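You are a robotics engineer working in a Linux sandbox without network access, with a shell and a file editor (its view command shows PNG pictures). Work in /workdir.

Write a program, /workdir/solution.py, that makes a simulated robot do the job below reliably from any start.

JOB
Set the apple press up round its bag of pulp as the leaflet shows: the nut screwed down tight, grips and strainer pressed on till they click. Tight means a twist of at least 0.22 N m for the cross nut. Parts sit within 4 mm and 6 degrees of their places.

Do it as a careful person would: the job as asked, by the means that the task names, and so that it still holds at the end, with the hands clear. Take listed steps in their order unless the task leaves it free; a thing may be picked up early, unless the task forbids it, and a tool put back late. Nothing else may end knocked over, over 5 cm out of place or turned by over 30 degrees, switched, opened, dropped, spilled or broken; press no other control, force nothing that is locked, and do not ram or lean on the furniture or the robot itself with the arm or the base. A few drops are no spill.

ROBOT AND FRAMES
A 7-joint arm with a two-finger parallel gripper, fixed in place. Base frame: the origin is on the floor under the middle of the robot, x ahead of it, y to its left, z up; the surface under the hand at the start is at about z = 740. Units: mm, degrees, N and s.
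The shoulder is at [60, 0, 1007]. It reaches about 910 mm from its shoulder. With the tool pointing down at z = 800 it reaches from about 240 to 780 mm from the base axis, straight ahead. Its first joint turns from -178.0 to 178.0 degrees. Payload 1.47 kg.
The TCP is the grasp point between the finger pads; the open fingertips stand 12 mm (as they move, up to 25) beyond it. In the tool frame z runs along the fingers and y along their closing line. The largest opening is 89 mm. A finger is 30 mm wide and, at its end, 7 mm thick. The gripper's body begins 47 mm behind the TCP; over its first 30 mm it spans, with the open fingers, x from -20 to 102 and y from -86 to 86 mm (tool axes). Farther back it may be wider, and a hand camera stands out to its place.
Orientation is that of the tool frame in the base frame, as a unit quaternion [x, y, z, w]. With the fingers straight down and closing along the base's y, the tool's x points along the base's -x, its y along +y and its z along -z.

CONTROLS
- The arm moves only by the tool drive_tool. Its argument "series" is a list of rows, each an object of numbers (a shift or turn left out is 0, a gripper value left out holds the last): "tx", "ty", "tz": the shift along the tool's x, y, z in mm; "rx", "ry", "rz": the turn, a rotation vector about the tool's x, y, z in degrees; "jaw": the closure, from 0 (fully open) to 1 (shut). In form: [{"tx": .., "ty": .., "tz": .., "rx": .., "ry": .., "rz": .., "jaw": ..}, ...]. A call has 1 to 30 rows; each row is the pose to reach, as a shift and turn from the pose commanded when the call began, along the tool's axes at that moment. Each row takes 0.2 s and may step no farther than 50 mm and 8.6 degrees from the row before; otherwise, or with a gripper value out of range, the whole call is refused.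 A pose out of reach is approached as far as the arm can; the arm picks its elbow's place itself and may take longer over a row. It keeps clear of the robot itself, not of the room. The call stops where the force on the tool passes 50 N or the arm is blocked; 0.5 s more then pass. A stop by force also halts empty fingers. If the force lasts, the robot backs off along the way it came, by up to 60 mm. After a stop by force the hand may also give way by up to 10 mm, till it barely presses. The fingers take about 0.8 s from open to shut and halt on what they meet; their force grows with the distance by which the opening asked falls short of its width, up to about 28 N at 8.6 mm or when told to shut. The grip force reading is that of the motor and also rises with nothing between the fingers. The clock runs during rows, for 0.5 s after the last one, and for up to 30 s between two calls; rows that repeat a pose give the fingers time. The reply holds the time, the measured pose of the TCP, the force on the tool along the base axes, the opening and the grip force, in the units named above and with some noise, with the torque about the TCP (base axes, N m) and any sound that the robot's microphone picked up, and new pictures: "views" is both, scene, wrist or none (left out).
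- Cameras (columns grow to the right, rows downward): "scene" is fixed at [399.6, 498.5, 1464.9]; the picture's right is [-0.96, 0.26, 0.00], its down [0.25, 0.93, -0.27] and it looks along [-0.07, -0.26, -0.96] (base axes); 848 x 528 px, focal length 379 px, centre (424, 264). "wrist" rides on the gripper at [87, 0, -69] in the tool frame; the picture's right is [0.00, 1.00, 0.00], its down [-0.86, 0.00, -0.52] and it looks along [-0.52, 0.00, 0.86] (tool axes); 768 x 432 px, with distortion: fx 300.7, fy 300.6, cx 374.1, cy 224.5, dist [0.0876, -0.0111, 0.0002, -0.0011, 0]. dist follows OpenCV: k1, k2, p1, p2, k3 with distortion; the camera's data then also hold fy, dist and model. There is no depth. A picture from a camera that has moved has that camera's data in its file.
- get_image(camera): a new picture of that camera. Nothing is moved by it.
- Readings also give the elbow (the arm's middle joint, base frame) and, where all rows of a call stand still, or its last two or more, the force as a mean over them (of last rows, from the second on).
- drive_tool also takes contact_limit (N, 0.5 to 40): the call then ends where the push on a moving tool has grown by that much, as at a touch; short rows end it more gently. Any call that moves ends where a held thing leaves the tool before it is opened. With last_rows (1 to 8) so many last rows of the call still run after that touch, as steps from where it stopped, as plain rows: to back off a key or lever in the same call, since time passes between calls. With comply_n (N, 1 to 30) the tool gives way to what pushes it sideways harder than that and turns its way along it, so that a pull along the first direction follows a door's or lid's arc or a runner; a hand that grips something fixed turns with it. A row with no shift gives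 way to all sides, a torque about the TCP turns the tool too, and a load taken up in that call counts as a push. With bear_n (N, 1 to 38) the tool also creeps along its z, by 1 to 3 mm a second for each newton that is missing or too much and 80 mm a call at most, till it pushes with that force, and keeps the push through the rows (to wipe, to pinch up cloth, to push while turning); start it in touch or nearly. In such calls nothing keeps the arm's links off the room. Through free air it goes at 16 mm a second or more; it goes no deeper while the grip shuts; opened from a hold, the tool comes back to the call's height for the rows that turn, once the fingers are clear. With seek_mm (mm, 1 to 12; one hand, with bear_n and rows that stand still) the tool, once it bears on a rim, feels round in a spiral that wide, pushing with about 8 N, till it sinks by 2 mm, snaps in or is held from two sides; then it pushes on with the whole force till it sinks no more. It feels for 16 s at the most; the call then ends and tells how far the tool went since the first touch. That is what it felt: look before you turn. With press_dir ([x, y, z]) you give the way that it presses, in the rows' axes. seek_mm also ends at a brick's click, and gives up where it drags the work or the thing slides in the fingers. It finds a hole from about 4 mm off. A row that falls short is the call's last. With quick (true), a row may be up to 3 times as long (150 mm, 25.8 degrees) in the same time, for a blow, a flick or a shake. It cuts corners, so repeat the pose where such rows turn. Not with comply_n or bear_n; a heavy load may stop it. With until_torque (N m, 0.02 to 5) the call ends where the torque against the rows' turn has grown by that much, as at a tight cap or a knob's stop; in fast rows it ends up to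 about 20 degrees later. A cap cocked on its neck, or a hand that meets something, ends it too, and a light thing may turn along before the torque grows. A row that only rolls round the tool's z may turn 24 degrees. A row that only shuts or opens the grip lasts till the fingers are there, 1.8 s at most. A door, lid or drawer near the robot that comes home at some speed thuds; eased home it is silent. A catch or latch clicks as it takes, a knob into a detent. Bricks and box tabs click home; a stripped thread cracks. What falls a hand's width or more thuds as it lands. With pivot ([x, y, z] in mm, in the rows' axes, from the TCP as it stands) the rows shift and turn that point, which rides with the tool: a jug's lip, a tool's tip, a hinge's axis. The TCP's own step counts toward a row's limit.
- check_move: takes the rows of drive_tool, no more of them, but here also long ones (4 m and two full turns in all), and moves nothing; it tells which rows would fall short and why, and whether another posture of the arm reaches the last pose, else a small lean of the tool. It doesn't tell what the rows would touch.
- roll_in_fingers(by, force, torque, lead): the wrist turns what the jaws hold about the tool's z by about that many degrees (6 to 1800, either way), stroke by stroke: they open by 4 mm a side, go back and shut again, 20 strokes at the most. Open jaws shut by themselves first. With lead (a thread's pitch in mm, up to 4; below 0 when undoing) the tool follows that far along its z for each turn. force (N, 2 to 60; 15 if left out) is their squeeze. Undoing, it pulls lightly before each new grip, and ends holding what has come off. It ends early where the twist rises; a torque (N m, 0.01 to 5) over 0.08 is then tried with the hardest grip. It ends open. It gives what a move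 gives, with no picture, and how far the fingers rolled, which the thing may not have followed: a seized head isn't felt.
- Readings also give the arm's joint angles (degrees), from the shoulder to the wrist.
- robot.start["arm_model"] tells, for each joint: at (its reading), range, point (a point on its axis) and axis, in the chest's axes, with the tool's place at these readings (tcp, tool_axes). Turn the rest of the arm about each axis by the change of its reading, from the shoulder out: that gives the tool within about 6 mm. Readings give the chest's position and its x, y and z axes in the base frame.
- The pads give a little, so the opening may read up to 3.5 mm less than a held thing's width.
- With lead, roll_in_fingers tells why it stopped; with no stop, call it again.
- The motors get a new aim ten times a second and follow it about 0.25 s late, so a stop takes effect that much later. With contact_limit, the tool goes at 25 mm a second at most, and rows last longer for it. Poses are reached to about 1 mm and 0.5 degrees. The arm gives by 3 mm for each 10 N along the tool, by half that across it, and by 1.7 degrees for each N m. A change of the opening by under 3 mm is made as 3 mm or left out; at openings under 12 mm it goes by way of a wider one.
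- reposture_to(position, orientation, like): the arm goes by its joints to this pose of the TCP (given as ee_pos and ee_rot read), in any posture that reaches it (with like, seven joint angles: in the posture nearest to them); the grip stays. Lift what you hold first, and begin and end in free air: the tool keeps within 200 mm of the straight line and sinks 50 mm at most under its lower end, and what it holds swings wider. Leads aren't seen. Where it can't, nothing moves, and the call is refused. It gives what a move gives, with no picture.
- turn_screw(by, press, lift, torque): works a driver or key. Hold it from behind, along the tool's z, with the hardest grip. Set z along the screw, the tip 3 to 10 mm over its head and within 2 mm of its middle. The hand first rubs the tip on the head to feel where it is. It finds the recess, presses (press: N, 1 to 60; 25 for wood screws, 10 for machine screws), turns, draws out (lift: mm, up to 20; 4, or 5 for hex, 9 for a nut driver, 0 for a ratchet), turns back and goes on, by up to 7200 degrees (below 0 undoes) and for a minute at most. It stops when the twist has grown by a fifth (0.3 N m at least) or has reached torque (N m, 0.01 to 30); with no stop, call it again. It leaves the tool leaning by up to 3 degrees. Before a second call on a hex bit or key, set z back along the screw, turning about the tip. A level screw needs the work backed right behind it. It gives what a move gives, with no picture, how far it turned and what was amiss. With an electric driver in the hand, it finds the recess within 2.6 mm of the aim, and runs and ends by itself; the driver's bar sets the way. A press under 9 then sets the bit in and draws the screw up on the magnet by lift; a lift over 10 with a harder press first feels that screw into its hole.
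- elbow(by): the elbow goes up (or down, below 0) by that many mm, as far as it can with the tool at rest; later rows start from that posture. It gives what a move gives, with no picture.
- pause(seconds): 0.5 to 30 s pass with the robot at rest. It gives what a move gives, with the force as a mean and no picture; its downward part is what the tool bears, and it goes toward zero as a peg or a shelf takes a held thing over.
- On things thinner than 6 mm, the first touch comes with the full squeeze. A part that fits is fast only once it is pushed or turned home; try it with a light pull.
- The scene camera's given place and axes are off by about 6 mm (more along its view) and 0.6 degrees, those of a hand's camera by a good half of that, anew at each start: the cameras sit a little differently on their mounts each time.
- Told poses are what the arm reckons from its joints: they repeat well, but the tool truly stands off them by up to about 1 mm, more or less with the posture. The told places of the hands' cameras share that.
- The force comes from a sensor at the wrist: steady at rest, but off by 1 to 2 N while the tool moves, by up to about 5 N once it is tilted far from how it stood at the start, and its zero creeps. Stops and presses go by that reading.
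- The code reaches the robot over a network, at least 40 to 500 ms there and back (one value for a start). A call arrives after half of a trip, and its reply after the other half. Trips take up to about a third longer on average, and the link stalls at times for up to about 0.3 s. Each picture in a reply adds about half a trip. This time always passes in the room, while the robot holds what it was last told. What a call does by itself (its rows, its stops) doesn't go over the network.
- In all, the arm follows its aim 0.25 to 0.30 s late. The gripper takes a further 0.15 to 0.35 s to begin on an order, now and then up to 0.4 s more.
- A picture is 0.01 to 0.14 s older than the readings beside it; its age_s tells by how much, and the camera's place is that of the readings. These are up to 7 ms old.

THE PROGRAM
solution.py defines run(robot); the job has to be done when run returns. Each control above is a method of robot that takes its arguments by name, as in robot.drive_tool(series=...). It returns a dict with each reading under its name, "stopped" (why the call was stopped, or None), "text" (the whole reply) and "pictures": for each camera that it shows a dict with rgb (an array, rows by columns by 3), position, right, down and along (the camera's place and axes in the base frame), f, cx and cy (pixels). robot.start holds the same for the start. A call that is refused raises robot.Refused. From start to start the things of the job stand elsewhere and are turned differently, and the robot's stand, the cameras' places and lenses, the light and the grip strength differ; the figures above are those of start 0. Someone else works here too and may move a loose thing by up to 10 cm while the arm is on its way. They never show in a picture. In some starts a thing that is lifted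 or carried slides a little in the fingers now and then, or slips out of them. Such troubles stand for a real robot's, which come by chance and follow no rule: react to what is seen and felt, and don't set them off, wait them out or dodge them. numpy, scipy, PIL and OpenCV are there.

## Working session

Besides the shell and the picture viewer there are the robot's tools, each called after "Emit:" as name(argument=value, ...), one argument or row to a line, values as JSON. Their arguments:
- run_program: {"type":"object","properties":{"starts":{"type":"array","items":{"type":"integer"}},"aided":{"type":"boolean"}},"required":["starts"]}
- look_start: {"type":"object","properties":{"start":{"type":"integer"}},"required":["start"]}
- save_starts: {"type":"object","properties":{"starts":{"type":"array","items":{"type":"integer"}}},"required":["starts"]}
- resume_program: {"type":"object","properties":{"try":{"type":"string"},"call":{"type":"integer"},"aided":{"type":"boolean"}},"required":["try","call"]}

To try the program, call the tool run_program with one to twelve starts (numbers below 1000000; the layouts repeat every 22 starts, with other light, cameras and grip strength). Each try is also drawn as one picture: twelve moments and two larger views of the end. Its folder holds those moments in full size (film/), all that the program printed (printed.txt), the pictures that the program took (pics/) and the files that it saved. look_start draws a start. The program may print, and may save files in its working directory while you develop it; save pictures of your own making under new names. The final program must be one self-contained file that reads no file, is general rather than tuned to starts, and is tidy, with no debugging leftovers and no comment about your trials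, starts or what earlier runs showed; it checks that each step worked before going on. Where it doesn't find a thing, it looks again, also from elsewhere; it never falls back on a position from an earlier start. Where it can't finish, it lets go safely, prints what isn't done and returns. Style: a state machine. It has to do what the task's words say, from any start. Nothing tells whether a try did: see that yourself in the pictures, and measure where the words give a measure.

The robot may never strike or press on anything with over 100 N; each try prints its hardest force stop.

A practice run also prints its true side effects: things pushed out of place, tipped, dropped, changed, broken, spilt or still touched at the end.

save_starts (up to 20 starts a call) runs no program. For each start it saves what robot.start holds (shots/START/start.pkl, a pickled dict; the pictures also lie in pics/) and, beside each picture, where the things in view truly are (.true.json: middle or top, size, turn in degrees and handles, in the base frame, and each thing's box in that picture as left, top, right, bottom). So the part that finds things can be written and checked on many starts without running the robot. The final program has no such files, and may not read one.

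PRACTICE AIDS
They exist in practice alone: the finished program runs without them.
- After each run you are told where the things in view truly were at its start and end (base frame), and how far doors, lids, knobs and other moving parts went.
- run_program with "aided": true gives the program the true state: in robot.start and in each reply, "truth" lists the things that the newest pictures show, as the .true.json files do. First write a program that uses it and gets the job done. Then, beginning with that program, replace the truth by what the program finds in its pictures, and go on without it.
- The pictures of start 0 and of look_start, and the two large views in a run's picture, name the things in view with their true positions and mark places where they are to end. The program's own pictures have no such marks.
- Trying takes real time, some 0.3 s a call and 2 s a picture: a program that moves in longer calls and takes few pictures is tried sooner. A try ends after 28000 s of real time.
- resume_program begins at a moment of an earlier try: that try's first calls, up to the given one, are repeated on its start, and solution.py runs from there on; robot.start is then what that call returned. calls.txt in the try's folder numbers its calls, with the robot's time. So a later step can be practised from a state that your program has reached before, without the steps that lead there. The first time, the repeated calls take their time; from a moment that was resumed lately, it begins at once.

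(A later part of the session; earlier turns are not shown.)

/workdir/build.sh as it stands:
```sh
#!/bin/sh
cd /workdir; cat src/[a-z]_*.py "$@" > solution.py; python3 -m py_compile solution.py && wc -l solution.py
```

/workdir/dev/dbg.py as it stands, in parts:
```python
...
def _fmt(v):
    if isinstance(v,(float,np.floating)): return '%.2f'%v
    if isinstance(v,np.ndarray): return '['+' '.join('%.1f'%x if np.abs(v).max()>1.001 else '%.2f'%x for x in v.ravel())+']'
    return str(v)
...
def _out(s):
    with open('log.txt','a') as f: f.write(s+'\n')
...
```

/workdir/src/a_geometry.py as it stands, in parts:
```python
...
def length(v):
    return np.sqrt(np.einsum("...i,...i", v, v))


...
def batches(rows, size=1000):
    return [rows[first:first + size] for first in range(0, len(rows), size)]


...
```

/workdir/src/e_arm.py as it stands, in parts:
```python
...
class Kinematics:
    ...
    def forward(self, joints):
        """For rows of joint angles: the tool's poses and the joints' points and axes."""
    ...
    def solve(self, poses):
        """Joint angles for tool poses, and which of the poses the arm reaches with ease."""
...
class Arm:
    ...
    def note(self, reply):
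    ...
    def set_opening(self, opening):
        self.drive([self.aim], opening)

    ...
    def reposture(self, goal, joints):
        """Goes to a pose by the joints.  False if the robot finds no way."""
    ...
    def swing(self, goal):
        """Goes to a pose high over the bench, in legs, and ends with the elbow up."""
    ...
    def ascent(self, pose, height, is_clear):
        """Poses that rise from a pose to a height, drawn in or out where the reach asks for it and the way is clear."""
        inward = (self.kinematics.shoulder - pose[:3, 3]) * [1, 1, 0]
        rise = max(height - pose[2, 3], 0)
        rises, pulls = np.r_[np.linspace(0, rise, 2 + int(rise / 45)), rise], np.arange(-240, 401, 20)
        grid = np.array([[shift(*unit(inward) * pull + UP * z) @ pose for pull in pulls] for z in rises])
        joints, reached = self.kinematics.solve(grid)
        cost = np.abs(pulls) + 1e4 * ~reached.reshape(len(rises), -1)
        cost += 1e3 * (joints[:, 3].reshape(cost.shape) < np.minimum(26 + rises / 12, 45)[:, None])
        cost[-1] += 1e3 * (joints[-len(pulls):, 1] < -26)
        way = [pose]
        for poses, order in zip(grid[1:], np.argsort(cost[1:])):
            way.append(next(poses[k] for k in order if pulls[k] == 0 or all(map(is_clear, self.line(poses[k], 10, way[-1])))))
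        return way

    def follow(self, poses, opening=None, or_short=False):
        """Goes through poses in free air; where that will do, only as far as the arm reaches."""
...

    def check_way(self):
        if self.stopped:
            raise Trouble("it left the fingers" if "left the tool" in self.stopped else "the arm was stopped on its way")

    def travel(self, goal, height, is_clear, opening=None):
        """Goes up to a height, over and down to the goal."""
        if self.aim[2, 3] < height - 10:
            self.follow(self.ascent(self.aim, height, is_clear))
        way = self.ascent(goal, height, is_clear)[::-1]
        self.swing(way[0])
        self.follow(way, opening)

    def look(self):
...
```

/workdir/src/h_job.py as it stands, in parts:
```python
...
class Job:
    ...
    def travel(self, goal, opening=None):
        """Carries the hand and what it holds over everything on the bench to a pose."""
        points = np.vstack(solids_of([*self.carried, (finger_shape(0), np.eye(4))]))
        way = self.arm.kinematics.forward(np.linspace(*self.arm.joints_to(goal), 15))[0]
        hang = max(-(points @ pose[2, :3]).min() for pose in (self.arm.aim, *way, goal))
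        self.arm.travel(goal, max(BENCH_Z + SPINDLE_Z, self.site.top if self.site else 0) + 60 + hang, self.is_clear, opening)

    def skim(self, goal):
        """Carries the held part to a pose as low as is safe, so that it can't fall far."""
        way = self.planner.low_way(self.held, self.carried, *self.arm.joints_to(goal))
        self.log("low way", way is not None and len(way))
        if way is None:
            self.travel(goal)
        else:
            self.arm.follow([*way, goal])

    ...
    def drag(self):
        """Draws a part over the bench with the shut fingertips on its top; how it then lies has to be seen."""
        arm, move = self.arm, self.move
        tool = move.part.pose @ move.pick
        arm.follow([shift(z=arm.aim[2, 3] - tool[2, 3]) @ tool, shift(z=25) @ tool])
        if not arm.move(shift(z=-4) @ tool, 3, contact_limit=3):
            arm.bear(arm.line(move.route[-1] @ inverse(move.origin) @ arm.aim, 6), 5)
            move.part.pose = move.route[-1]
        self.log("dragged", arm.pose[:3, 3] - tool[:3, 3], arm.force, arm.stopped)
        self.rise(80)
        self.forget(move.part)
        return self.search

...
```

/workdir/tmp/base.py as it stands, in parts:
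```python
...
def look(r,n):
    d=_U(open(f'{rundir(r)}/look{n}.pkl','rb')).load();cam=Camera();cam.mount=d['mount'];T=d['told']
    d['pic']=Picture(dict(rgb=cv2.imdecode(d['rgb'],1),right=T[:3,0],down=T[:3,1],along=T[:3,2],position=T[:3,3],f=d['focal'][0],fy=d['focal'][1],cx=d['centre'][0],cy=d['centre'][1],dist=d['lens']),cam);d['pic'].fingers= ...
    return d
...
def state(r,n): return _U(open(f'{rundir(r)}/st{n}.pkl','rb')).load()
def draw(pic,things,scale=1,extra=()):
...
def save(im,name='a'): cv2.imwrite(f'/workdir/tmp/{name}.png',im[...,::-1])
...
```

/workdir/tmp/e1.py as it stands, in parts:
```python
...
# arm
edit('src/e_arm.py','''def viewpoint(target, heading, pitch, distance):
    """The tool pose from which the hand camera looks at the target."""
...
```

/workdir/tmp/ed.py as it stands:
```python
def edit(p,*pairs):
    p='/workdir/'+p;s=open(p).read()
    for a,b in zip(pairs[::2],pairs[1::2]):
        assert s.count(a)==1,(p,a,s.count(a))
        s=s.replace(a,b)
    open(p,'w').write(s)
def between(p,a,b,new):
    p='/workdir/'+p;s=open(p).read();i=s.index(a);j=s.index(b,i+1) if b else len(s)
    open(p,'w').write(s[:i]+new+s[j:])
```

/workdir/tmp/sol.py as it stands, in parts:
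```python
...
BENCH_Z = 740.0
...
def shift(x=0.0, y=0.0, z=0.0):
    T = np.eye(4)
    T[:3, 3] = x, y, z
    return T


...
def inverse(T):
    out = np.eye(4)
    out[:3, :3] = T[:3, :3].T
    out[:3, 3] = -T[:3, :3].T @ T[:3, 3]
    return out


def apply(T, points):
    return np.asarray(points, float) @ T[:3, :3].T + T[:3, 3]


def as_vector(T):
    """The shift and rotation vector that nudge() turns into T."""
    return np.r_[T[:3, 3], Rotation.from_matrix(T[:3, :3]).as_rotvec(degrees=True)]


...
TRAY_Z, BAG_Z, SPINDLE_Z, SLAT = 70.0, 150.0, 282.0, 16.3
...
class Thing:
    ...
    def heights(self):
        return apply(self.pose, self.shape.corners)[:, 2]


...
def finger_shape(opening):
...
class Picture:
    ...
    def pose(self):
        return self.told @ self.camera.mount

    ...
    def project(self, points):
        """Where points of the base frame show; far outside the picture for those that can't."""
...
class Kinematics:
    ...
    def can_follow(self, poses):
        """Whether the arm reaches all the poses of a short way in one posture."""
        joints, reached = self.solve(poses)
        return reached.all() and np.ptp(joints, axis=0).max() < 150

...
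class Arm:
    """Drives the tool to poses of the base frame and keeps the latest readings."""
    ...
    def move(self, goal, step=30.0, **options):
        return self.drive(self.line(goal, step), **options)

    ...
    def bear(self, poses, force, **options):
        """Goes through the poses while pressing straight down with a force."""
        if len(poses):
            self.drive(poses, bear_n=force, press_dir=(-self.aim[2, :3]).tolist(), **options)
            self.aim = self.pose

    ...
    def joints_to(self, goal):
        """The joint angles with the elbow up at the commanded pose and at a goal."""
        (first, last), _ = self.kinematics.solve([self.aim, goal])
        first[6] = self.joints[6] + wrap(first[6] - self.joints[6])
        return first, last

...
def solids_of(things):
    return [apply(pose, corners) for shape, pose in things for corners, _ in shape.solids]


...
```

```bash
cd /workdir/tmp; python3 - <<'E'
from ed import *
edit('src/e_arm.py',
'''    def check_way(self):''','''    def glide(self, poses):
        """Follows a long way in stages.  The elbow drifts aside on it, and is raised again after each."""
        for stage in batches(poses, 10):
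            self.follow(stage)
            elbows = self.kinematics.forward([self.joints, self.kinematics.solve(self.aim)[0][0]])[1][:, 3]
            if length(elbows[1] - elbows[0]) > 25:
                self.note(self.robot.elbow(by=150))
                self.check_way()

    def check_way(self):''',
'''    def travel(self, goal, height, is_clear, opening=None):
        """Goes up to a height, over and down to the goal."""
        if self.aim[2, 3] < height - 10:
            self.follow(self.ascent(self.aim, height, is_clear))
        way = self.ascent(goal, height, is_clear)[::-1]
        self.swing(way[0])
        self.follow(way, opening)
''','''    def travel(self, rise, descent, opening=None):
        """Goes through the poses that rise, over, and through those that descend; the fingers pass over at their narrowest."""
        if len(rise) > 1:
            self.follow(rise)
        if opening is not None and opening < self.opening - 5:
            self.set_opening(opening)
        self.swing(descent[0])
        self.follow(descent, opening)
''',
'''        rise = max(height - pose[2, 3], 0)
''','''        rise = max(height - pose[2, 3], 0)
''')
E
grep -n "ascent" ../src/*.py; grep -n "def batches" -A4 ../src/a_geometry.py
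```

```text
../src/e_arm.py:192:    def ascent(self, pose, height, is_clear):
../src/h_job.py:657:        self.arm.follow(self.arm.ascent(self.arm.aim, BENCH_Z + 440, self.is_clear), MAX_OPENING)
93:def batches(rows, size=1000):
94-    return [rows[first:first + size] for first in range(0, len(rows), size)]
95-
96-
97-def nearest_on(way, point):
```

```bash
cd /workdir/tmp; python3 - <<'E'
from ed import *
edit('src/h_job.py',
'''        points = np.vstack(solids_of([*self.carried, (finger_shape(0), np.eye(4))]))
        way = self.arm.kinematics.forward(np.linspace(*self.arm.joints_to(goal), 15))[0]
        hang = max(-(points @ pose[2, :3]).min() for pose in (self.arm.aim, *way, goal))
        self.arm.travel(goal, max(BENCH_Z + SPINDLE_Z, self.site.top if self.site else 0) + 60 + hang, self.is_clear, opening)
''','''        arm, points = self.arm, np.vstack(solids_of([*self.carried, (finger_shape(0), np.eye(4))]))
        way = arm.kinematics.forward(np.linspace(*arm.joints_to(goal), 15))[0]
        hang = max(-(points @ pose[2, :3]).min() for pose in (arm.aim, *way, goal))
        height = max(BENCH_Z + SPINDLE_Z, self.site.top if self.site else 0) + 60 + hang
        rise = arm.ascent(arm.aim, height, self.is_clear) if arm.aim[2, 3] < height - 10 else [arm.aim]
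        arm.travel(self.off_walls(rise), self.off_walls(arm.ascent(goal, height, self.is_clear))[::-1], opening)

    def off_walls(self, way):
        """A way up that goes on, away from the walls, till the hand can turn freely."""
        if self.site is None:
            return way
        press = self.site.press.pose
        over = np.maximum(apply(inverse(press), way[-1][:3, 3])[:2] - self.site.high + 130, 0)
        away = shift(*-press[:2, :2] @ over) @ way[-1]
        return way + [away] * bool(over.any() and self.arm.kinematics.can_follow([way[-1], away]))
''',
'''            self.arm.follow([*way, goal])''','''            self.arm.glide([*way, goal])''',
'''        if not arm.move(shift(z=-4) @ tool, 3, contact_limit=3):
            arm.bear(''','''        if not arm.move(shift(z=self.site.bench_z + 6 - move.part.heights.max()) @ tool, 3, contact_limit=3):
            arm.bear(''')
E
cd ..; cat > dev/x.py <<'E'
RESUME=('/workdir/runs/035_start117/st243.pkl','carry')
STOP=lambda job,name: name=='plan'
_glide=Arm.glide
def _follow(self,*a,_f=Arm.follow,**k):
    _f(self,*a,**k); _out(f'      joints {self.joints} {_fmt(as_vector(inverse(self.aim)@self.pose))}')
Arm.follow=_follow
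def _cw(self,_f=Arm.check_way):
    _out(f'      cw {self.joints} {_fmt(as_vector(inverse(self.aim)@self.pose))}'); _f(self)
Arm.check_way=_cw
E
./build.sh dev/dbg.py dev/x.py; ls runs/035_start117/st24*
```

```text
2639 solution.py
runs/035_start117/st243.pkl
runs/035_start117/st245r.pkl
runs/035_start117/st247.pkl
runs/035_start117/st248r.pkl
```

Emit:
resume_program(
  try="035_start117",
  call=243,
  aided=true,
)

```text
start 117: the program ran to its end; ended at 709 s after 42 calls; force stops 0; side effects: none; picture: runs/036_start117/film.png
truly, at the start (base frame, mm): half plate middle [505.0, 225.0, 758.0], turned -44.0 degrees; half plate middle [600.0, 294.0, 758.0], turned -48.0 degrees; press block middle [358.0, 175.0, 752.0], turned 38.0 degrees; press block middle [293.0, 231.0, 752.0], turned 24.0 degrees; press block middle [424.0, 122.0, 752.0], turned 65.0 degrees; press block middle [483.0, 63.0, 752.0], turned 44.0 degrees; press block middle [573.0, 40.0, 752.0], turned 55.0 degrees; press block middle [759.0, 16.0, 752.0], turned 60.0 degrees; thrust plate middle [690.0, 116.0, 753.0], turned -125.0 degrees; blue juice dish middle [143.0, 387.0, 762.0], turned 24.0 degrees; green basket half middle [373.0, 610.0, 792.0], turned -115.0 degrees; red basket half middle [175.0, 536.0, 792.0], turned 138.0 degrees; basket pin middle [82.0, 694.0, 795.0], turned -45.0 degrees; basket pin middle [121.0, 733.0, 795.0], turned -45.0 degrees; cross nut middle [220.0, 813.0, 755.0], turned 163.0 degrees; outlet strainer middle [44.0, 656.0, 791.0], turned -45.0 degrees
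truly, at the end (base frame, mm): half plate middle [386.0, 236.0, 773.0], turned 19.0 degrees; half plate middle [441.0, 439.0, 908.0], turned -45.0 degrees; press block middle [362.0, 173.0, 752.0], turned 38.0 degrees; press block middle [292.0, 231.0, 752.0], turned 29.0 degrees; press block middle [424.0, 122.0, 752.0], turned 65.0 degrees; press block middle [483.0, 63.0, 752.0], turned 44.0 degrees; press block middle [573.0, 40.0, 752.0], turned 55.0 degrees; press block middle [759.0, 16.0, 752.0], turned 60.0 degrees; thrust plate middle [690.0, 116.0, 753.0], turned -125.0 degrees; blue juice dish middle [143.0, 387.0, 762.0], turned 24.0 degrees; green basket half middle [441.0, 440.0, 862.0], turned -45.0 degrees; red basket half middle [388.0, 386.0, 862.0], turned 135.0 degrees; basket pin middle [344.0, 483.0, 868.0], turned 32.0 degrees; basket pin middle [486.0, 343.0, 868.0], turned 1.0 degrees; cross nut middle [220.0, 813.0, 755.0], turned 163.0 degrees; outlet strainer middle [44.0, 656.0, 791.0], turned -45.0 degrees
half plate: the arm was stopped on its way
half plate: the arm was stopped on its way
```

```bash
cd /workdir; cut -c1-330 runs/036_start117/log.txt | head -70; cat runs/036_start117/calls.txt | tail -45 | head -30
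```

```text
carry #243 t0 w405
   low way 83
      cw [ 15.4  35.7  -1.3 100.5  25.5 110.  111.2] [-0.55 0.07 0.36 -0.08 -0.13 0.03]
      joints [ 15.4  35.7  -1.3 100.5  25.5 110.  111.2] [-0.55 0.07 0.36 -0.08 -0.13 0.03]
      cw [ 15.4  32.3   7.7 103.3  25.5 107.8  84.1] [-0.38 -0.29 -0.66 0.03 -0.59 0.20]
      joints [ 15.4  32.3   7.7 103.3  25.5 107.8  84.1] [-0.38 -0.29 -0.66 0.03 -0.59 0.20]
      cw [ 13.7  23.7  15.5 115.6  24.2 103.7  51.9] [-0.44 -0.43 -0.46 0.20 -0.06 0.14]
      joints [ 13.7  23.7  15.5 115.6  24.2 103.7  51.9] [-0.44 -0.43 -0.46 0.20 -0.06 0.14]
      elbow.out of reach, approached as far as the arm can: row 1
      cw [ 13.7  23.7  15.4 115.6  24.2 103.7  51.9] [-0.17 -0.47 -0.57 0.24 -0.17 0.22]
   TROUBLE the arm was stopped on its way
recover #247 t624 w415 ODD [ 13.7  23.7  15.4 115.6  24.2 103.7  51.9]
      cw [ 13.7  23.7  15.4 115.6  24.2 103.7  51.9] [-0.17 -0.47 -0.57 0.24 -0.17 0.22]
      joints [ 13.7  23.7  15.4 115.6  24.2 103.7  51.9] [-0.17 -0.47 -0.57 0.24 -0.17 0.22]
set_aside #249 t626 w418 ODD [ 13.7  23.7  15.4 115.6  24.2 103.7  51.9]
carry #249 t626 w418 ODD [ 13.7  23.7  15.4 115.6  24.2 103.7  51.9]
   low way 72
      cw [ 11.4  14.2  16.2 130.   24.1  99.8  37.2] [-0.65 -0.26 -0.06 0.03 -0.29 0.32]
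      joints [ 11.4  14.2  16.2 130.   24.1  99.8  37.2] [-0.65 -0.26 -0.06 0.03 -0.29 0.32]
      cw [ 10.2   7.7  19.4 138.4  26.9  96.9  10.1] [-0.04 -0.74 -0.21 0.01 -0.27 0.19]
      joints [ 10.2   7.7  19.4 138.4  26.9  96.9  10.1] [-0.04 -0.74 -0.21 0.01 -0.27 0.19]
      cw [ 10.6   3.5  21.4 143.5  30.5  95.3 -16. ] [0.7 -1.0 -0.1 0.4 -0.1 0.1]
      joints [ 10.6   3.5  21.4 143.5  30.5  95.3 -16. ] [0.7 -1.0 -0.1 0.4 -0.1 0.1]
      cw [ 15.3  12.8  27.7 133.9  37.8  90.2 -32.9] [0.87 -0.66 -0.90 0.30 0.11 0.23]
      joints [ 15.3  12.8  27.7 133.9  37.8  90.2 -32.9] [0.87 -0.66 -0.90 0.30 0.11 0.23]
      elbow.out of reach, approached as far as the arm can: row 1
      cw [ 15.3  12.8  27.7 133.9  37.7  90.2 -32.9] [0.90 -0.63 -0.99 0.30 0.11 0.23]
   TROUBLE the arm was stopped on its way
recover #254 t639 w432 ODD [ 15.3  12.8  27.7 133.9  37.7  90.2 -32.9]
      cw [ 15.3  12.8  27.7 133.9  37.7  90.2 -32.9] [0.90 -0.63 -0.99 0.30 0.11 0.23]
      joints [ 15.3  12.8  27.7 133.9  37.7  90.2 -32.9] [0.90 -0.63 -0.99 0.30 0.11 0.23]
put_back #256 t642 w434 ODD [ 15.3  12.8  27.7 133.9  37.7  90.2 -32.9]
   low way 85
      cw [  9.4   3.1  22.5 147.   31.4  92.4 -33.8] [0.2 -1.2 -0.4 -0.2 -0.1 0.3]
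      joints [  9.4   3.1  22.5 147.   31.4  92.4 -33.8] [0.2 -1.2 -0.4 -0.2 -0.1 0.3]
      cw [  8.4   6.3  19.9 143.4  29.3  93.4 -11.7] [0.2 -1.1 -0.5 0.0 0.1 0.3]
      joints [  8.4   6.3  19.9 143.4  29.3  93.4 -11.7] [0.2 -1.1 -0.5 0.0 0.1 0.3]
      cw [  8.3  11.4  17.5 136.9  27.5  95.   11.4] [-0.01 -0.74 -0.28 -0.01 0.11 -0.10]
      joints [  8.3  11.4  17.5 136.9  27.5  95.   11.4] [-0.01 -0.74 -0.28 -0.01 0.11 -0.10]
      cw [  8.7  14.4  14.  133.1  26.3  96.7  33.7] [-0.6 -1.2 -0.1 0.1 -0.2 0.3]
      joints [  8.7  14.4  14.  133.1  26.3  96.7  33.7] [-0.6 -1.2 -0.1 0.1 -0.2 0.3]
      cw [  8.8  16.6   9.8 131.1  24.3  97.8  54.5] [-0.51 -0.25 -0.18 0.00 -0.36 0.34]
      joints [  8.8  16.6   9.8 131.1  24.3  97.8  54.5] [-0.51 -0.25 -0.18 0.00 -0.36 0.34]
      cw [ 11.2  26.8   6.7 115.9  25.  102.4  79.4] [-0.60 -0.44 -0.26 -0.27 -0.26 -0.05]
      joints [ 11.2  26.8   6.7 115.9  25.  102.4  79.4] [-0.60 -0.44 -0.26 -0.27 -0.26 -0.05]
      cw [ 13.1  34.5   2.  102.7  25.7 108.1 103.1] [-0.71 -0.23 -0.42 -0.09 -0.29 0.38]
      joints [ 13.1  34.5   2.  102.7  25.7 108.1 103.1] [-0.71 -0.23 -0.42 -0.09 -0.29 0.38]
      cw [ 14.3  45.6  -2.6  83.5  27.8 116.8 127.2] [-0.22 0.24 -0.42 -0.19 -0.23 0.05]
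      joints [ 14.3  45.6  -2.6  83.5  27.8 116.8 127.2] [-0.22 0.24 -0.42 -0.19 -0.23 0.05]
      cw [ 14.4  54.6  -1.8  73.2  28.8 117.6 128.7] [0.06 -0.33 0.30 -0.36 -0.15 0.00]
      joints [ 14.4  54.6  -1.8  73.2  28.8 117.6 128.7] [0.06 -0.33 0.30 -0.36 -0.15 0.00]
release #266 t671 w464
      cw [ 12.2  59.2  -1.4  59.3  29.4 126.2 132.7] [-0.11 -0.34 -0.23 0.02 -0.19 0.19]
      joints [ 12.2  59.2  -1.4  59.3  29.4 126.2 132.7] [-0.11 -0.34 -0.23 0.02 -0.19 0.19]
search #269 t676 w467
      cw [  8.1  40.3   0.5  51.9  41.8 149.1 152.2] [0.13 0.42 -0.81 0.10 -0.14 0.24]
      joints [  8.1  40.3   0.5  51.9  41.8 149.1 152.2] [0.13 0.42 -0.81 0.10 -0.14 0.24]
      cw [ 24.7 -23.9  -0.4 124.3  23.6  57.7 -50.4] [0.00 0.00 0.00 0.00 0.00 0.00]
      cw [ 26.8 -37.4  -2.2 155.8  28.7  41.3 -59.5] [-0.7 -1.1 0.1 0.0 -0.1 0.1]
      joints [ 26.8 -37.4  -2.2 155.8  28.7  41.3 -59.5] [-0.7 -1.1 0.1 0.0 -0.1 0.1]
      look 273
      cw [ 25.7 -24.   -1.1 126.5  24.   55.7 -51.1] [0.16 -0.54 -0.64 0.08 0.06 0.10]
      joints [ 25.7 -24.   -1.1 126.5  24.   55.7 -51.1] [0.16 -0.54 -0.64 0.08 0.06 0.10]
      cw [ 45.7 -11.3   1.6 105.5   0.1  85.6 -73.8] [0.00 0.00 0.00 0.00 0.00 0.00]
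      cw [ 45.   -9.8   2.1 126.5   0.9  63.6 -73.7] [0.1 -1.0 0.1 0.4 0.3 0.5]
      joints [ 45.   -9.8   2.1 126.5   0.9  63.6 -73.7] [0.1 -1.0 0.1 0.4 0.3 0.5]
      look 277
      cw [ 44.2 -11.    2.6 105.8   0.9  85.5 -73.7] [-0.28 0.04 -0.50 0.33 0.34 0.45]
      joints [ 44.2 -11.    2.6 105.8   0.9  85.5 -73.7] [-0.28 0.04 -0.50 0.33 0.34 0.45]
      cw [ 19.6 -11.4   4.2 106.3   0.8  84.9  72.8] [0.00 0.00 0.00 0.00 0.00 0.00]
241 610.7 s drive_tool
242 612.6 s drive_tool
243 613.5 s drive_tool
244 616.7 s drive_tool
245 619.6 s drive_tool
246 622.5 s drive_tool
247 623.5 s elbow
248 625.2 s pause
249 626.1 s drive_tool
250 629.6 s drive_tool
251 632.5 s drive_tool
252 635.4 s drive_tool
253 638.4 s drive_tool
254 639.4 s elbow
255 641.0 s pause
256 642.0 s drive_tool
257 645.4 s drive_tool
258 648.3 s drive_tool
259 651.3 s drive_tool
260 654.2 s drive_tool
261 657.1 s drive_tool
262 660.0 s drive_tool
263 663.0 s drive_tool
264 665.9 s drive_tool
265 667.4 s drive_tool
266 670.7 s drive_tool
267 672.4 s drive_tool
268 674.1 s drive_tool
269 676.2 s drive_tool
270 678.7 s drive_tool
```

View /workdir/runs/036_start117/film.png

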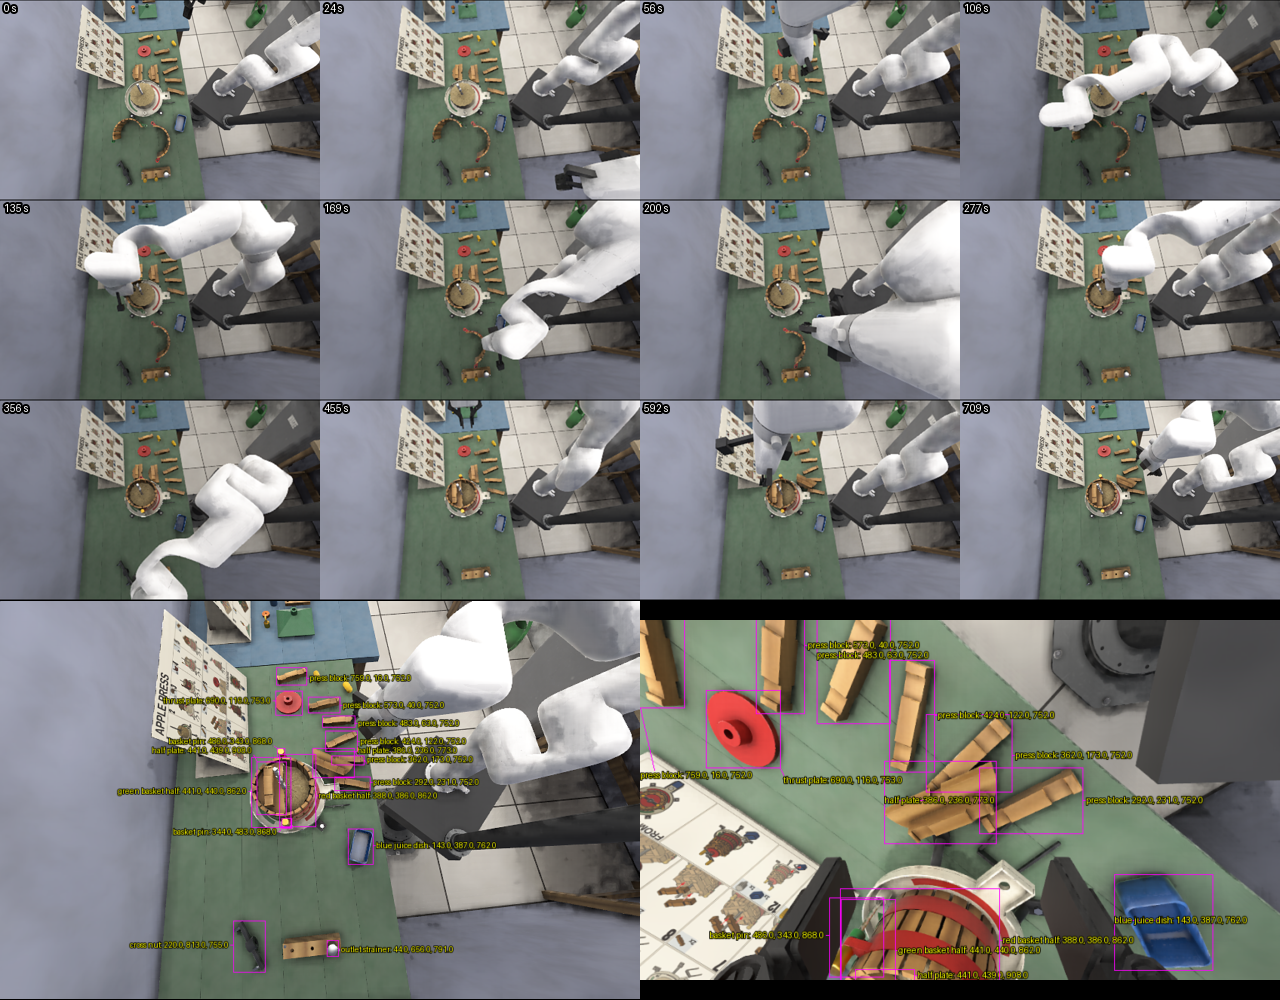

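```bash
cd /workdir/tmp; python3 - <<'E'
from ed import *
between('src/e_arm.py','    def glide(','    def check_way(','''    def glide(self, poses):
        """Follows a long way in stages.  The elbow drifts aside on it, and is brought back after each."""
        for stage in batches(poses, 10):
            self.follow(stage)
            upright = self.joints_to(self.aim)[0]
            if length(np.diff(self.kinematics.forward([self.joints, upright])[1][:, 3], axis=0)) > 25:
                self.reposture(self.aim, upright)
                self.check_way()

''')
edit('src/h_job.py','''            self.arm.glide([*way, goal])''','''            self.arm.glide(way)
            self.arm.follow([goal])''')
E
cd ..; cat > dev/x.py <<'E'
RESUME=('/workdir/runs/035_start117/st243.pkl','carry')
STOP=lambda job,name: name=='plan'
def _rp(self,goal,joints,_f=Arm.reposture):
    T=self.kinematics.forward(np.linspace(self.joints,joints,9))[0]
    j=self.joints;r=_f(self,goal,joints)
    _out(f'      reposture {r} {j} -> {self.joints} dev {_fmt(T[4,:3,3]-(T[0,:3,3]+T[-1,:3,3])/2)} end {_fmt(as_vector(inverse(goal)@self.pose))} t {self.robot.clock}');return r
Arm.reposture=_rp
def _cw(self,_f=Arm.check_way):
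    _out(f'      cw {self.joints} {_fmt(as_vector(inverse(self.aim)@self.pose))} t {self.robot.clock}'); _f(self)
Arm.check_way=_cw
E
./build.sh dev/dbg.py dev/x.py
```

```text
2641 solution.py
```

Emit:
resume_program(
  try="035_start117",
  call=243,
  aided=true,
)

```text
start 117: the program ran to its end; ended at 656 s after 19 calls; force stops 0; side effects: none; picture: runs/037_start117/film.png
truly, at the start (base frame, mm): half plate middle [505.0, 225.0, 758.0], turned -44.0 degrees; half plate middle [600.0, 294.0, 758.0], turned -48.0 degrees; press block middle [358.0, 175.0, 752.0], turned 38.0 degrees; press block middle [293.0, 231.0, 752.0], turned 24.0 degrees; press block middle [424.0, 122.0, 752.0], turned 65.0 degrees; press block middle [483.0, 63.0, 752.0], turned 44.0 degrees; press block middle [573.0, 40.0, 752.0], turned 55.0 degrees; press block middle [759.0, 16.0, 752.0], turned 60.0 degrees; thrust plate middle [690.0, 116.0, 753.0], turned -125.0 degrees; blue juice dish middle [143.0, 387.0, 762.0], turned 24.0 degrees; green basket half middle [373.0, 610.0, 792.0], turned -115.0 degrees; red basket half middle [175.0, 536.0, 792.0], turned 138.0 degrees; basket pin middle [82.0, 694.0, 795.0], turned -45.0 degrees; basket pin middle [121.0, 733.0, 795.0], turned -45.0 degrees; cross nut middle [220.0, 813.0, 755.0], turned 163.0 degrees; outlet strainer middle [44.0, 656.0, 791.0], turned -45.0 degrees
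truly, at the end (base frame, mm): half plate middle [-8.0, 529.0, 761.0], turned -1.0 degrees; half plate middle [441.0, 439.0, 908.0], turned -45.0 degrees; press block middle [424.0, 122.0, 752.0], turned 65.0 degrees; press block middle [483.0, 63.0, 752.0], turned 44.0 degrees; press block middle [573.0, 40.0, 752.0], turned 55.0 degrees; press block middle [759.0, 16.0, 752.0], turned 60.0 degrees; thrust plate middle [690.0, 116.0, 753.0], turned -125.0 degrees; blue juice dish middle [143.0, 387.0, 762.0], turned 24.0 degrees; green basket half middle [441.0, 440.0, 862.0], turned -45.0 degrees; red basket half middle [388.0, 386.0, 862.0], turned 135.0 degrees; basket pin middle [344.0, 483.0, 868.0], turned 32.0 degrees; basket pin middle [486.0, 343.0, 868.0], turned 1.0 degrees; cross nut middle [220.0, 813.0, 755.0], turned 163.0 degrees; outlet strainer middle [44.0, 656.0, 791.0], turned -45.0 degrees; yellow grip middle [679.0, -48.0, 752.0], turned -31.0 degrees; yellow grip middle [550.0, -83.0, 752.0], turned 157.0 degrees
```

```bash
cd /workdir; cut -c1-230 runs/037_start117/log.txt | head -50
```

```text
carry #243 t0 w0
   low way 83
      cw [ 15.4  35.5  -1.4 100.7  25.5 109.8 111.3] [-0.18 -0.26 0.39 -0.03 -0.27 0.22] t 616.4
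      cw [ 15.5  32.2   7.8 103.5  25.3 107.7  83.9] [-0.38 0.11 0.26 0.22 -0.15 0.06] t 619.4
      cw [ 13.8  23.9  15.4 115.5  24.2 103.9  52.2] [-0.53 -0.62 -0.77 0.02 -0.25 0.39] t 622.3
      reposture True [ 13.8  23.9  15.4 115.5  24.2 103.9  52.2] -> [ 25.8  22.9   2.5 115.3  26.4 105.6  48.2] dev [-0.36 -0.32 -0.95] end [0.33 0.51 0.06 -0.18 0.27 -0.13] t 623.5
      cw [ 25.8  22.9   2.5 115.3  26.4 105.6  48.2] [0.00 0.00 0.00 0.00 0.00 0.00] t 623.5
      cw [ 26.6  21.   10.7 108.3  29.9 111.3  24.7] [0.21 -0.83 -0.98 0.37 -0.02 0.24] t 626.4
      cw [ 31.9  22.2  15.9  94.5  35.8 119.1   4.2] [1.2 -0.6 -1.3 0.3 0.2 0.0] t 629.4
      cw [ 48.9  65.8  26.7  36.8  32.3 122.7  -6.3] [0.9 0.0 -2.1 0.2 0.2 0.1] t 632.3
      cw [ 45.2  55.5  32.2  72.5  25.5 102.8 -50.8] [0.3 0.3 -1.8 0.0 0.3 0.2] t 635.2
      reposture True [ 45.2  55.5  32.2  72.5  25.5 102.8 -50.8] -> [ 63.3  51.2   2.8  71.   42.7 111.1 -61.2] dev [-1.9 -4.2 -9.5] end [-0.19 0.27 -0.17 0.15 0.07 0.16] t 636.7
      cw [ 63.3  51.2   2.8  71.   42.7 111.1 -61.2] [0.00 0.00 0.00 0.00 0.00 0.00] t 636.7
      cw [ 65.7  51.8  10.6  71.2  40.3 106.8 -83.3] [0.11 0.13 0.79 -0.29 -0.09 -0.10] t 639.2
      cw [ 66.6  59.6  11.9  57.8  40.4 110.1 -78.5] [0.70 -0.26 0.29 -0.34 -0.05 -0.01] t 640.5
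      cw [ 67.1  66.3  11.9  56.1  38.2 106.5 -82.1] [0.35 0.42 0.40 -0.29 -0.09 -0.10] t 641.8
line_up #255 t642 w27
      look 256
   hold 0.80 0 [-0.7 0.1 -0.8 0.1 2.6 0.2]
lower #258 t645 w32
   lowered 0 2.53 True [0.00 0.00]
release #259 t651 w36
      cw [ 64.8  70.7  15.   40.3  37.6 116.6 -74.1] [0.09 0.06 0.07 0.10 0.03 -0.07] t 656.1
plan #262 t656 w39
```

```bash
cd /workdir/tmp; cat > t4.py <<'E'
from base import *
r='035_start120'
ds=[look(r,n) for n in (767,771,775,779)]
s=state(r,779);site=s['d']['site'];t=[x for x in site.loose if x.kind=='strainer'][0]
ims=[]
for d in ds:
    pic=d['pic'];c=pic.project(t.centre).astype(int);x0,y0=np.maximum(c-35,0)
    cut=lambda im:im[y0*5:(y0+70)*5,x0*5:(x0+70)*5]
    ims.append(np.vstack([cut(draw(pic,[],5)),cut(draw(pic,[tuple(t)],5))]))
    print([x for x in d['truth'] if 'strainer' in x['name']])
save(np.hstack(ims))
E
OMP_NUM_THREADS=1 python3 t4.py
```

```text
[{'name': 'outlet strainer', 'centre': [-52.0, 623.0, 754.0], 'size': [28.0, 28.0, 41.0], 'yaw': -74.0, 'tilt': 91, 'foot_top_z': [734.0, 774.0]}]
[{'name': 'outlet strainer', 'centre': [-52.0, 623.0, 754.0], 'size': [28.0, 28.0, 41.0], 'yaw': -74.0, 'tilt': 91, 'foot_top_z': [734.0, 774.0]}]
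[{'name': 'outlet strainer', 'centre': [-52.0, 623.0, 754.0], 'size': [28.0, 28.0, 41.0], 'yaw': -74.0, 'tilt': 91, 'foot_top_z': [734.0, 774.0]}]
[{'name': 'outlet strainer', 'centre': [-52.0, 623.0, 754.0], 'size': [28.0, 28.0, 41.0], 'yaw': -74.0, 'tilt': 91, 'foot_top_z': [734.0, 774.0]}]
```

View /workdir/tmp/a.png

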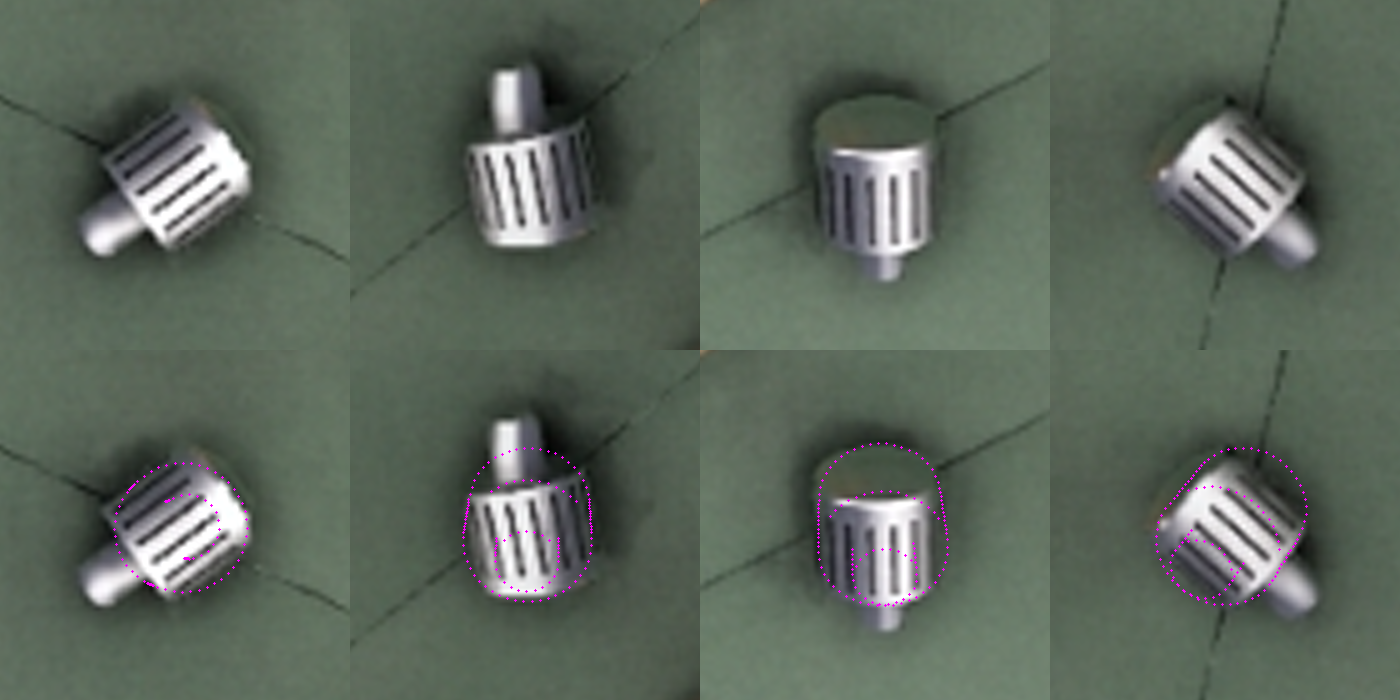

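```bash
cd /workdir/tmp; cat ../src/c_pictures.py | sed -n 1,280p
```

```text
# ---------------------------------------------------------------- pictures

# Each colour is a stretch of (log red/green, log blue/green), taken from the bench's own, and a spread.
HUES = [(BENCH, (0.0, 0.0), (0.02, 0.02), 0.04), (WOOD, (0.33, -0.16), (0.47, -0.34), 0.065),
        (RED, (0.75, 0.12), (1.9, 0.0), 0.12), (GREEN, (-0.32, -0.26), (-0.75, -0.48), 0.08),
        (YELLOW, (0.22, -0.58), (0.5, -1.6), 0.11), (BLUE, (0.02, 0.42), (-0.55, 0.75), 0.08),
        (WHITE, (0.12, 0.21), (0.19, 0.07), 0.045), (CLOTH, (0.23, -0.03), (0.255, -0.09), 0.025)]
FINGERS_IN_VIEW = (0.0, 38.0, 104.0)


class Camera:
    """What is learnt of a camera: how it truly sits against its told pose, and how the bench looks in it."""

    def __init__(self):
        self.mount = np.eye(4)
        self.bench = np.array([-0.15, -0.17, 4.95])

    def colours(self, rgb):
        """Each pixel's colour class."""
        logs = np.log(cv2.GaussianBlur(rgb, (0, 0), 0.7) + 8)
        tone = np.dstack([logs[..., 0] - logs[..., 1], logs[..., 2] - logs[..., 1], logs[..., 1]])
        red, blue = tone[..., 0], tone[..., 1]
        greenish = (np.abs(red + blue + 0.34) < 0.13) & (np.abs(red - blue) < 0.25) & (tone[..., 2] > 4.0)
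        if greenish.mean() > 0.06:
            self.bench = np.median(tone[greenish], axis=0)
        tone -= self.bench.astype(np.float32)
        misfits = []
        for _, one, other, spread in HUES:
            span, off = np.float32(np.subtract(other, one)), tone[..., :2] - np.float32(one)
            misfits.append(length(off - np.clip(off @ span / (span @ span), 0, 1)[..., None] * span) / spread)
        colours = np.array([hue[0] for hue in HUES], np.uint8)[np.argmin(misfits, axis=0)]
        colours[(colours == WHITE) & (tone[..., 2] < -0.2)] = DARK
        colours[(rgb[..., 0] > 245) & (tone[..., 1] < -0.1) & (colours != YELLOW)] = WOOD
        return colours


class Picture:
    def __init__(self, data, camera):
        self.rgb = np.asarray(data["rgb"], np.float32)
        self.camera, self.fingers = camera, []
        self.colours = camera.colours(self.rgb)
        self.told = shift(*data["position"])
        self.told[:3, :3] = Rotation.from_matrix(np.c_[data["right"], data["down"], data["along"]]).as_matrix()
        self.focal = np.array([data["f"], data.get("fy", data["f"])])
        self.centre = np.array([data["cx"], data["cy"]])
        self.lens = np.array(data.get("dist", np.zeros(5)), float)
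        self.size = np.array(self.rgb.shape[1::-1])
        self.masks = {}

    @property
    def pose(self):
        return self.told @ self.camera.mount

    def mask(self, colours):
        """1 where the picture has one of the colours; steel may look white or dark."""
        key = frozenset(colours) | ({WHITE, DARK} if STEEL in colours else set())
        if key not in self.masks:
            self.masks[key] = cv2.GaussianBlur(np.isin(self.colours, list(key)).astype(np.float32), (0, 0), 0.7)
        return self.masks[key]

    def project(self, points):
        """Where points of the base frame show; far outside the picture for those that can't."""
        local = apply(inverse(self.pose), points)
        depth = np.maximum(local[..., 2], 1.0)
        x, y = local[..., 0] / depth, local[..., 1] / depth
        k1, k2, p1, p2, k3 = self.lens
        r2 = np.minimum(x * x + y * y, 4.0)
        grow, near = 1 + r2 * (k1 + r2 * (k2 + r2 * k3)), r2 < 4.0
        bent = np.stack([x * grow + near * (2 * p1 * x * y + p2 * (r2 + 2 * x * x)),
                         y * grow + near * (p1 * (r2 + 2 * y * y) + 2 * p2 * x * y)], -1)
        return np.where(local[..., 2:] > 1.0, bent * self.focal + self.centre, -1e4)

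    def holds(self, pixels, margin=2):
        return ((pixels >= margin) & (pixels <= self.size - 1 - margin)).all(-1)

    def on_level(self, pixels, z):
        """The points at height z that show at these pixels."""
        matrix = np.array([[self.focal[0], 0, self.centre[0]], [0, self.focal[1], self.centre[1]], [0, 0, 1]])
        flat = cv2.undistortPoints(np.asarray(pixels, float).reshape(-1, 1, 2), matrix, self.lens)
        rays, eye = level(flat.reshape(-1, 2), 1) @ self.pose[:3, :3].T, self.pose[:3, 3]
        return eye + rays * ((z - eye[2]) / np.minimum(rays[:, 2], -1e-3))[:, None]

    def uncovered(self, things):
        """1 where none of the things, each (shape, pose), nor the fingers cover the picture."""
        free = np.ones(self.rgb.shape[:2], np.uint8)
        for shape, pose in [*things, *self.fingers]:
            for corners, _ in shape.solids:
                pixels = self.project(apply(pose, corners))
                pixels = pixels[self.holds(pixels, -900)]
                if len(pixels) > 2:
                    cv2.fillConvexPoly(free, cv2.convexHull(pixels.round().astype(np.int32)), 0)
        return cv2.erode(free, np.ones((5, 5), np.uint8)).astype(np.float32)


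def sample(image, pixels):
    """The image's values at a two-dimensional array of pixel places."""
    if not pixels.size:
        return np.zeros(pixels.shape[:2] + image.shape[2:])
    return cv2.remap(image, np.ascontiguousarray(pixels, np.float32), None, cv2.INTER_LINEAR)


def first_met(things, eye, points):
    """For the rays from the eye through the points: the share of the way at which each first meets one of the
    things, each (shape, pose), and the colour that it meets.  Rays that meet none go on to the bench."""
    share, colours = np.full(len(points), np.inf), np.full(len(points), BENCH)
    for shape, pose in things:
        back = inverse(pose)
        origin, targets = apply(back, eye), apply(back, points)
        for near in batches(np.flatnonzero(length(np.cross(unit(targets - origin), shape.middle - origin)) < shape.radius)):
            met, colour = shape.first_hit(origin, targets[near])
            nearer = met < share[near]
            share[near[nearer]], colours[near[nearer]] = met[nearer], colour[nearer]
    return share, colours


class Edges:
    """The edges of a shape that a picture can show past other things, each (shape, pose)."""

    def __init__(self, picture, shape, pose, others=()):
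        self.picture, eye = picture, picture.pose[:3, 3]
        local_eye = apply(inverse(pose), eye)
        facing = np.einsum("nkj,nj->nk", shape.normals, unit(local_eye - shape.points))
        outline = (facing.min(1) <= 0) & (facing.max(1) > 0)
        index = np.flatnonzero(outline | shape.sharp & (facing.min(1) > 0.2))
        index = index[picture.holds(picture.project(apply(pose, shape.points[index])), 4)]
        outward = np.cross(shape.tangents[index], shape.points[index] - local_eye)
        outward = unit(outward * np.sign((outward * shape.normals[index].sum(1)).sum(1) + 1e-9)[:, None])
        beside = outline[index] * 2.5 * length(shape.points[index] - local_eye) / picture.focal[0]
        lifted = shape.points[index] + 0.3 * unit(shape.normals[index].sum(1)) + outward * beside[:, None]
        share, behind = first_met([(shape, pose), *picture.fingers, *others], eye, apply(pose, lifted))
        seen = share >= 1
        index = index[seen]
        self.points, self.colours = shape.points[index], shape.colours[index]
        self.pixels = picture.project(apply(pose, self.points))
        along = unit(picture.project(apply(pose, self.points + 0.5 * shape.tangents[index])) - self.pixels)
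        self.normals = along[:, ::-1] * [1, -1]
        moved = picture.project(apply(pose, self.points + 0.5 * outward[seen])) - self.pixels
        self.normals[(self.normals * moved).sum(1) < 0] *= -1
        self.outline = outline[index]
        self.standing_out = self.outline & np.isin(self.colours, shape.palette) & ~np.isin(behind[seen], shape.palette)
        self.palette = shape.palette

    def profiles(self, image, offsets):
        """The image along each normal, smoothed a little along the edge."""
        line = self.pixels[:, None] + self.normals[:, None] * offsets[None, :, None]
        side = (self.normals[:, ::-1] * [1, -1])[:, None]
        return sum(sample(image, line + k * side) for k in (-1, 0, 1)) / 3

    def by_colour(self, reach):
        """How far along each normal the shape's colours end, and where that is found."""
        offsets = np.arange(-reach - 2.0, reach + 2.01)
        values = self.profiles(self.picture.mask(self.palette), offsets)
        off, found = best_peaks(values[:, :-2] - values[:, 2:], offsets[1:-1], reach, 0.3)
        return off, found & self.standing_out

    def by_contrast(self, reach):
        """How far along each normal the picture has an edge, and where one is found."""
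        offsets = np.arange(-reach - 1.0, reach + 1.01, 0.5)
        values = self.profiles(self.picture.rgb, offsets)
        return best_peaks(length(values[:, 3:] - values[:, :-3]), (offsets[3:] + offsets[:-3]) / 2, reach, 12.0)

    def outline_marks(self):
        """Per outline point: 1 if the shape's colour is inside it and not outside, else less."""
        inside, outside = self.profiles(self.picture.mask(self.palette), np.array([-2.0, 2.5]))[self.standing_out].T
        return inside * (1 - outside)


def best_peaks(strength, offsets, reach, floor):
    """Per row, the offset of the peak that is strongest for its distance, and whether there is one."""
    middle = strength[:, 1:-1]
    peak = (middle >= strength[:, :-2]) & (middle > strength[:, 2:]) & (middle > floor)
    merit = peak * np.sqrt(np.abs(middle)) * np.exp(-(offsets[1:-1] / reach) ** 2)
    k, rows = merit.argmax(1) + 1, np.arange(len(strength))
    before, at, after = strength[rows, k - 1], strength[rows, k], strength[rows, k + 1]
    fine = 0.5 * (after - before) / np.maximum(2 * at - before - after, 1e-6)
    return offsets[k] + np.clip(fine, -0.5, 0.5) * (offsets[1] - offsets[0]), peak.any(1)


COARSE = ((Edges.by_colour, 12), (Edges.by_colour, 7), (Edges.by_colour, 4))
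WIDE = ((Edges.by_contrast, 6), (Edges.by_contrast, 4))
FINE = ((Edges.by_contrast, 3), (Edges.by_contrast, 2), (Edges.by_contrast, 1.5))


def sight_fingers(pictures, tool, opening):
    """Shifts the camera's mount till the open fingers, dark in all the pictures, show where they are.
    The tool's pose is that of the last picture."""
    picture, grey = pictures[-1], np.median([picture.rgb.mean(2) for picture in pictures], axis=0).astype(np.float32)
    rows = np.array([np.r_[point + [0, opening / 2, 0], outward] for a, b, outward in FINGER_OUTLINE
                     for point in np.linspace(a, b, 3 + int(length(np.subtract(a, b)) / 1.5))])
    rows = np.r_[rows, rows * [1, -1, 1, 1, -1, 1]]
    points, outward = apply(tool, rows[:, :3]), rows[:, 3:] @ tool[:3, :3].T
    for step, count in ((1.0, 8), (0.4, 4), (0.1, 5), (0.03, 4)):
        steps = step * np.arange(-count, count + 1)
        shifts = box(steps, steps, 2 * steps)
        moved, across = points - (shifts @ picture.pose[:3, :3].T)[:, None], max(step, 0.4) * outward
        contrast = sample(grey, picture.project(moved + across)) - sample(grey, picture.project(moved - across))
        picture.camera.mount = picture.camera.mount @ shift(*shifts[np.sqrt(np.maximum(contrast, 0) + 2).sum(1).argmax()])


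def fit(things, pictures, spread, frame, rounds, others=(), camera=None):
    """The rigid motion that lays the things' edges on those in the pictures.  It is sought in the given frame,
    with the spreads as its likely size.  With a camera, the turn of its mount about the fingers is fitted too."""
    spread = np.r_[spread, (0.3, 0.3, 0.3) if camera else ()]
    free, x = np.flatnonzero(spread), np.zeros(len(spread))
    mount = camera.mount if camera else None

    def motion(values):
        if camera:
            camera.mount = mount @ about(FINGERS_IN_VIEW, turn(*values[6:]))
        return frame @ nudge(values) @ inverse(frame)

    def residuals(values):
        moved = motion(values)
        return np.concatenate([((picture.project(apply(moved, points)) - targets) * normals).sum(1)
                               for picture, points, targets, normals in pairs])

    for search, reach in rounds:
        pairs, moved = [], motion(x)
        placed = [(shape, moved @ pose) for shape, pose in things]
        for picture, (k, (shape, pose)) in itertools.product(pictures, enumerate(things)):
            edges = Edges(picture, *placed[k], [*placed[:k], *placed[k + 1:], *others])
            off, found = search(edges, reach)
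            targets = edges.pixels + edges.normals * off[:, None]
            pairs.append((picture, apply(pose, edges.points[found]), targets[found], edges.normals[found]))
        if sum(len(pair[1]) for pair in pairs) < 10:
            break
        miss = residuals(x)
        slopes = np.array([(residuals(x + 0.01 * np.eye(len(x))[k]) - miss) / 0.01 for k in free]).T
        step, prior = np.zeros(len(free)), 1 / spread[free] ** 2
        for scale in (0.6, 0.4, 0.3, 0.25, 0.25):
            weight = 0.3 / (1 + ((miss + slopes @ step) / (scale * reach)) ** 2)
            step = -np.linalg.solve(slopes.T @ (slopes * weight[:, None]) + np.diag(prior),
                                    slopes.T @ (weight * miss) + prior * x[free])
        x[free] += step
    return motion(x)


def centre_of(shape, pose):
    return apply(pose, shape.middle)


def refine(shape, pose, pictures, spread, rounds, others=()):
    """The pose fitted to the pictures; the spreads are along and about the base's axes."""
    return fit([(shape, pose)], pictures, spread, shift(*centre_of(shape, pose)), rounds, others) @ pose


def best_of(shape, pose, motions, costs, picture, others):
    """The pose after that one of many small motions which lays most of the shape's edges on contrasts, for its cost."""
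    edges, poses = Edges(picture, shape, pose, others), np.array(motions) @ pose
    if not len(edges.points):
        return pose
    pixels, smooth = picture.project(np.array([apply(one, edges.points) for one in poses])), cv2.GaussianBlur(picture.rgb, (0, 0), 0.6)
    contrast = length(sample(smooth, pixels + 1.2 * edges.normals) - sample(smooth, pixels - 1.2 * edges.normals))
    return poses[(np.sqrt(np.minimum(contrast / 30, 1)).mean(1) - costs).argmax()]


def likeness(shape, pose, pictures, others=()):
    """The share of the shape's outline that the pictures' colours bear out."""
    marks = np.concatenate([Edges(picture, shape, pose, others).outline_marks() for picture in pictures])
    return marks.sum() / (len(marks) + 4)


def edge_marks(shape, pose, pictures, others=()):
    """Per visible edge point of the shape: 1 if it lies on an edge in its picture, else less."""
    matches = [Edges(picture, shape, pose, others).by_contrast(2) for picture in pictures]
    return np.concatenate([[], *(found * np.exp(-(off / 1.2) ** 2) for off, found in matches)])


def support(shape, pose, pictures, others=()):
    """The share of the shape's visible edges that lie on an edge in the pictures."""
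    marks = edge_marks(shape, pose, pictures, others)
    return marks.sum() / (len(marks) + 4)


def best_refined(shape, guesses, pictures, spread, rounds, others):
    """The support and pose of that guess which the pictures' edges bear out best once it is fitted to them."""
    poses = [refine(shape, guess, pictures, spread, rounds, others) for guess in guesses]
    return max(((support(shape, pose, pictures, others), pose) for pose in poses), key=lambda pair: pair[0])
```

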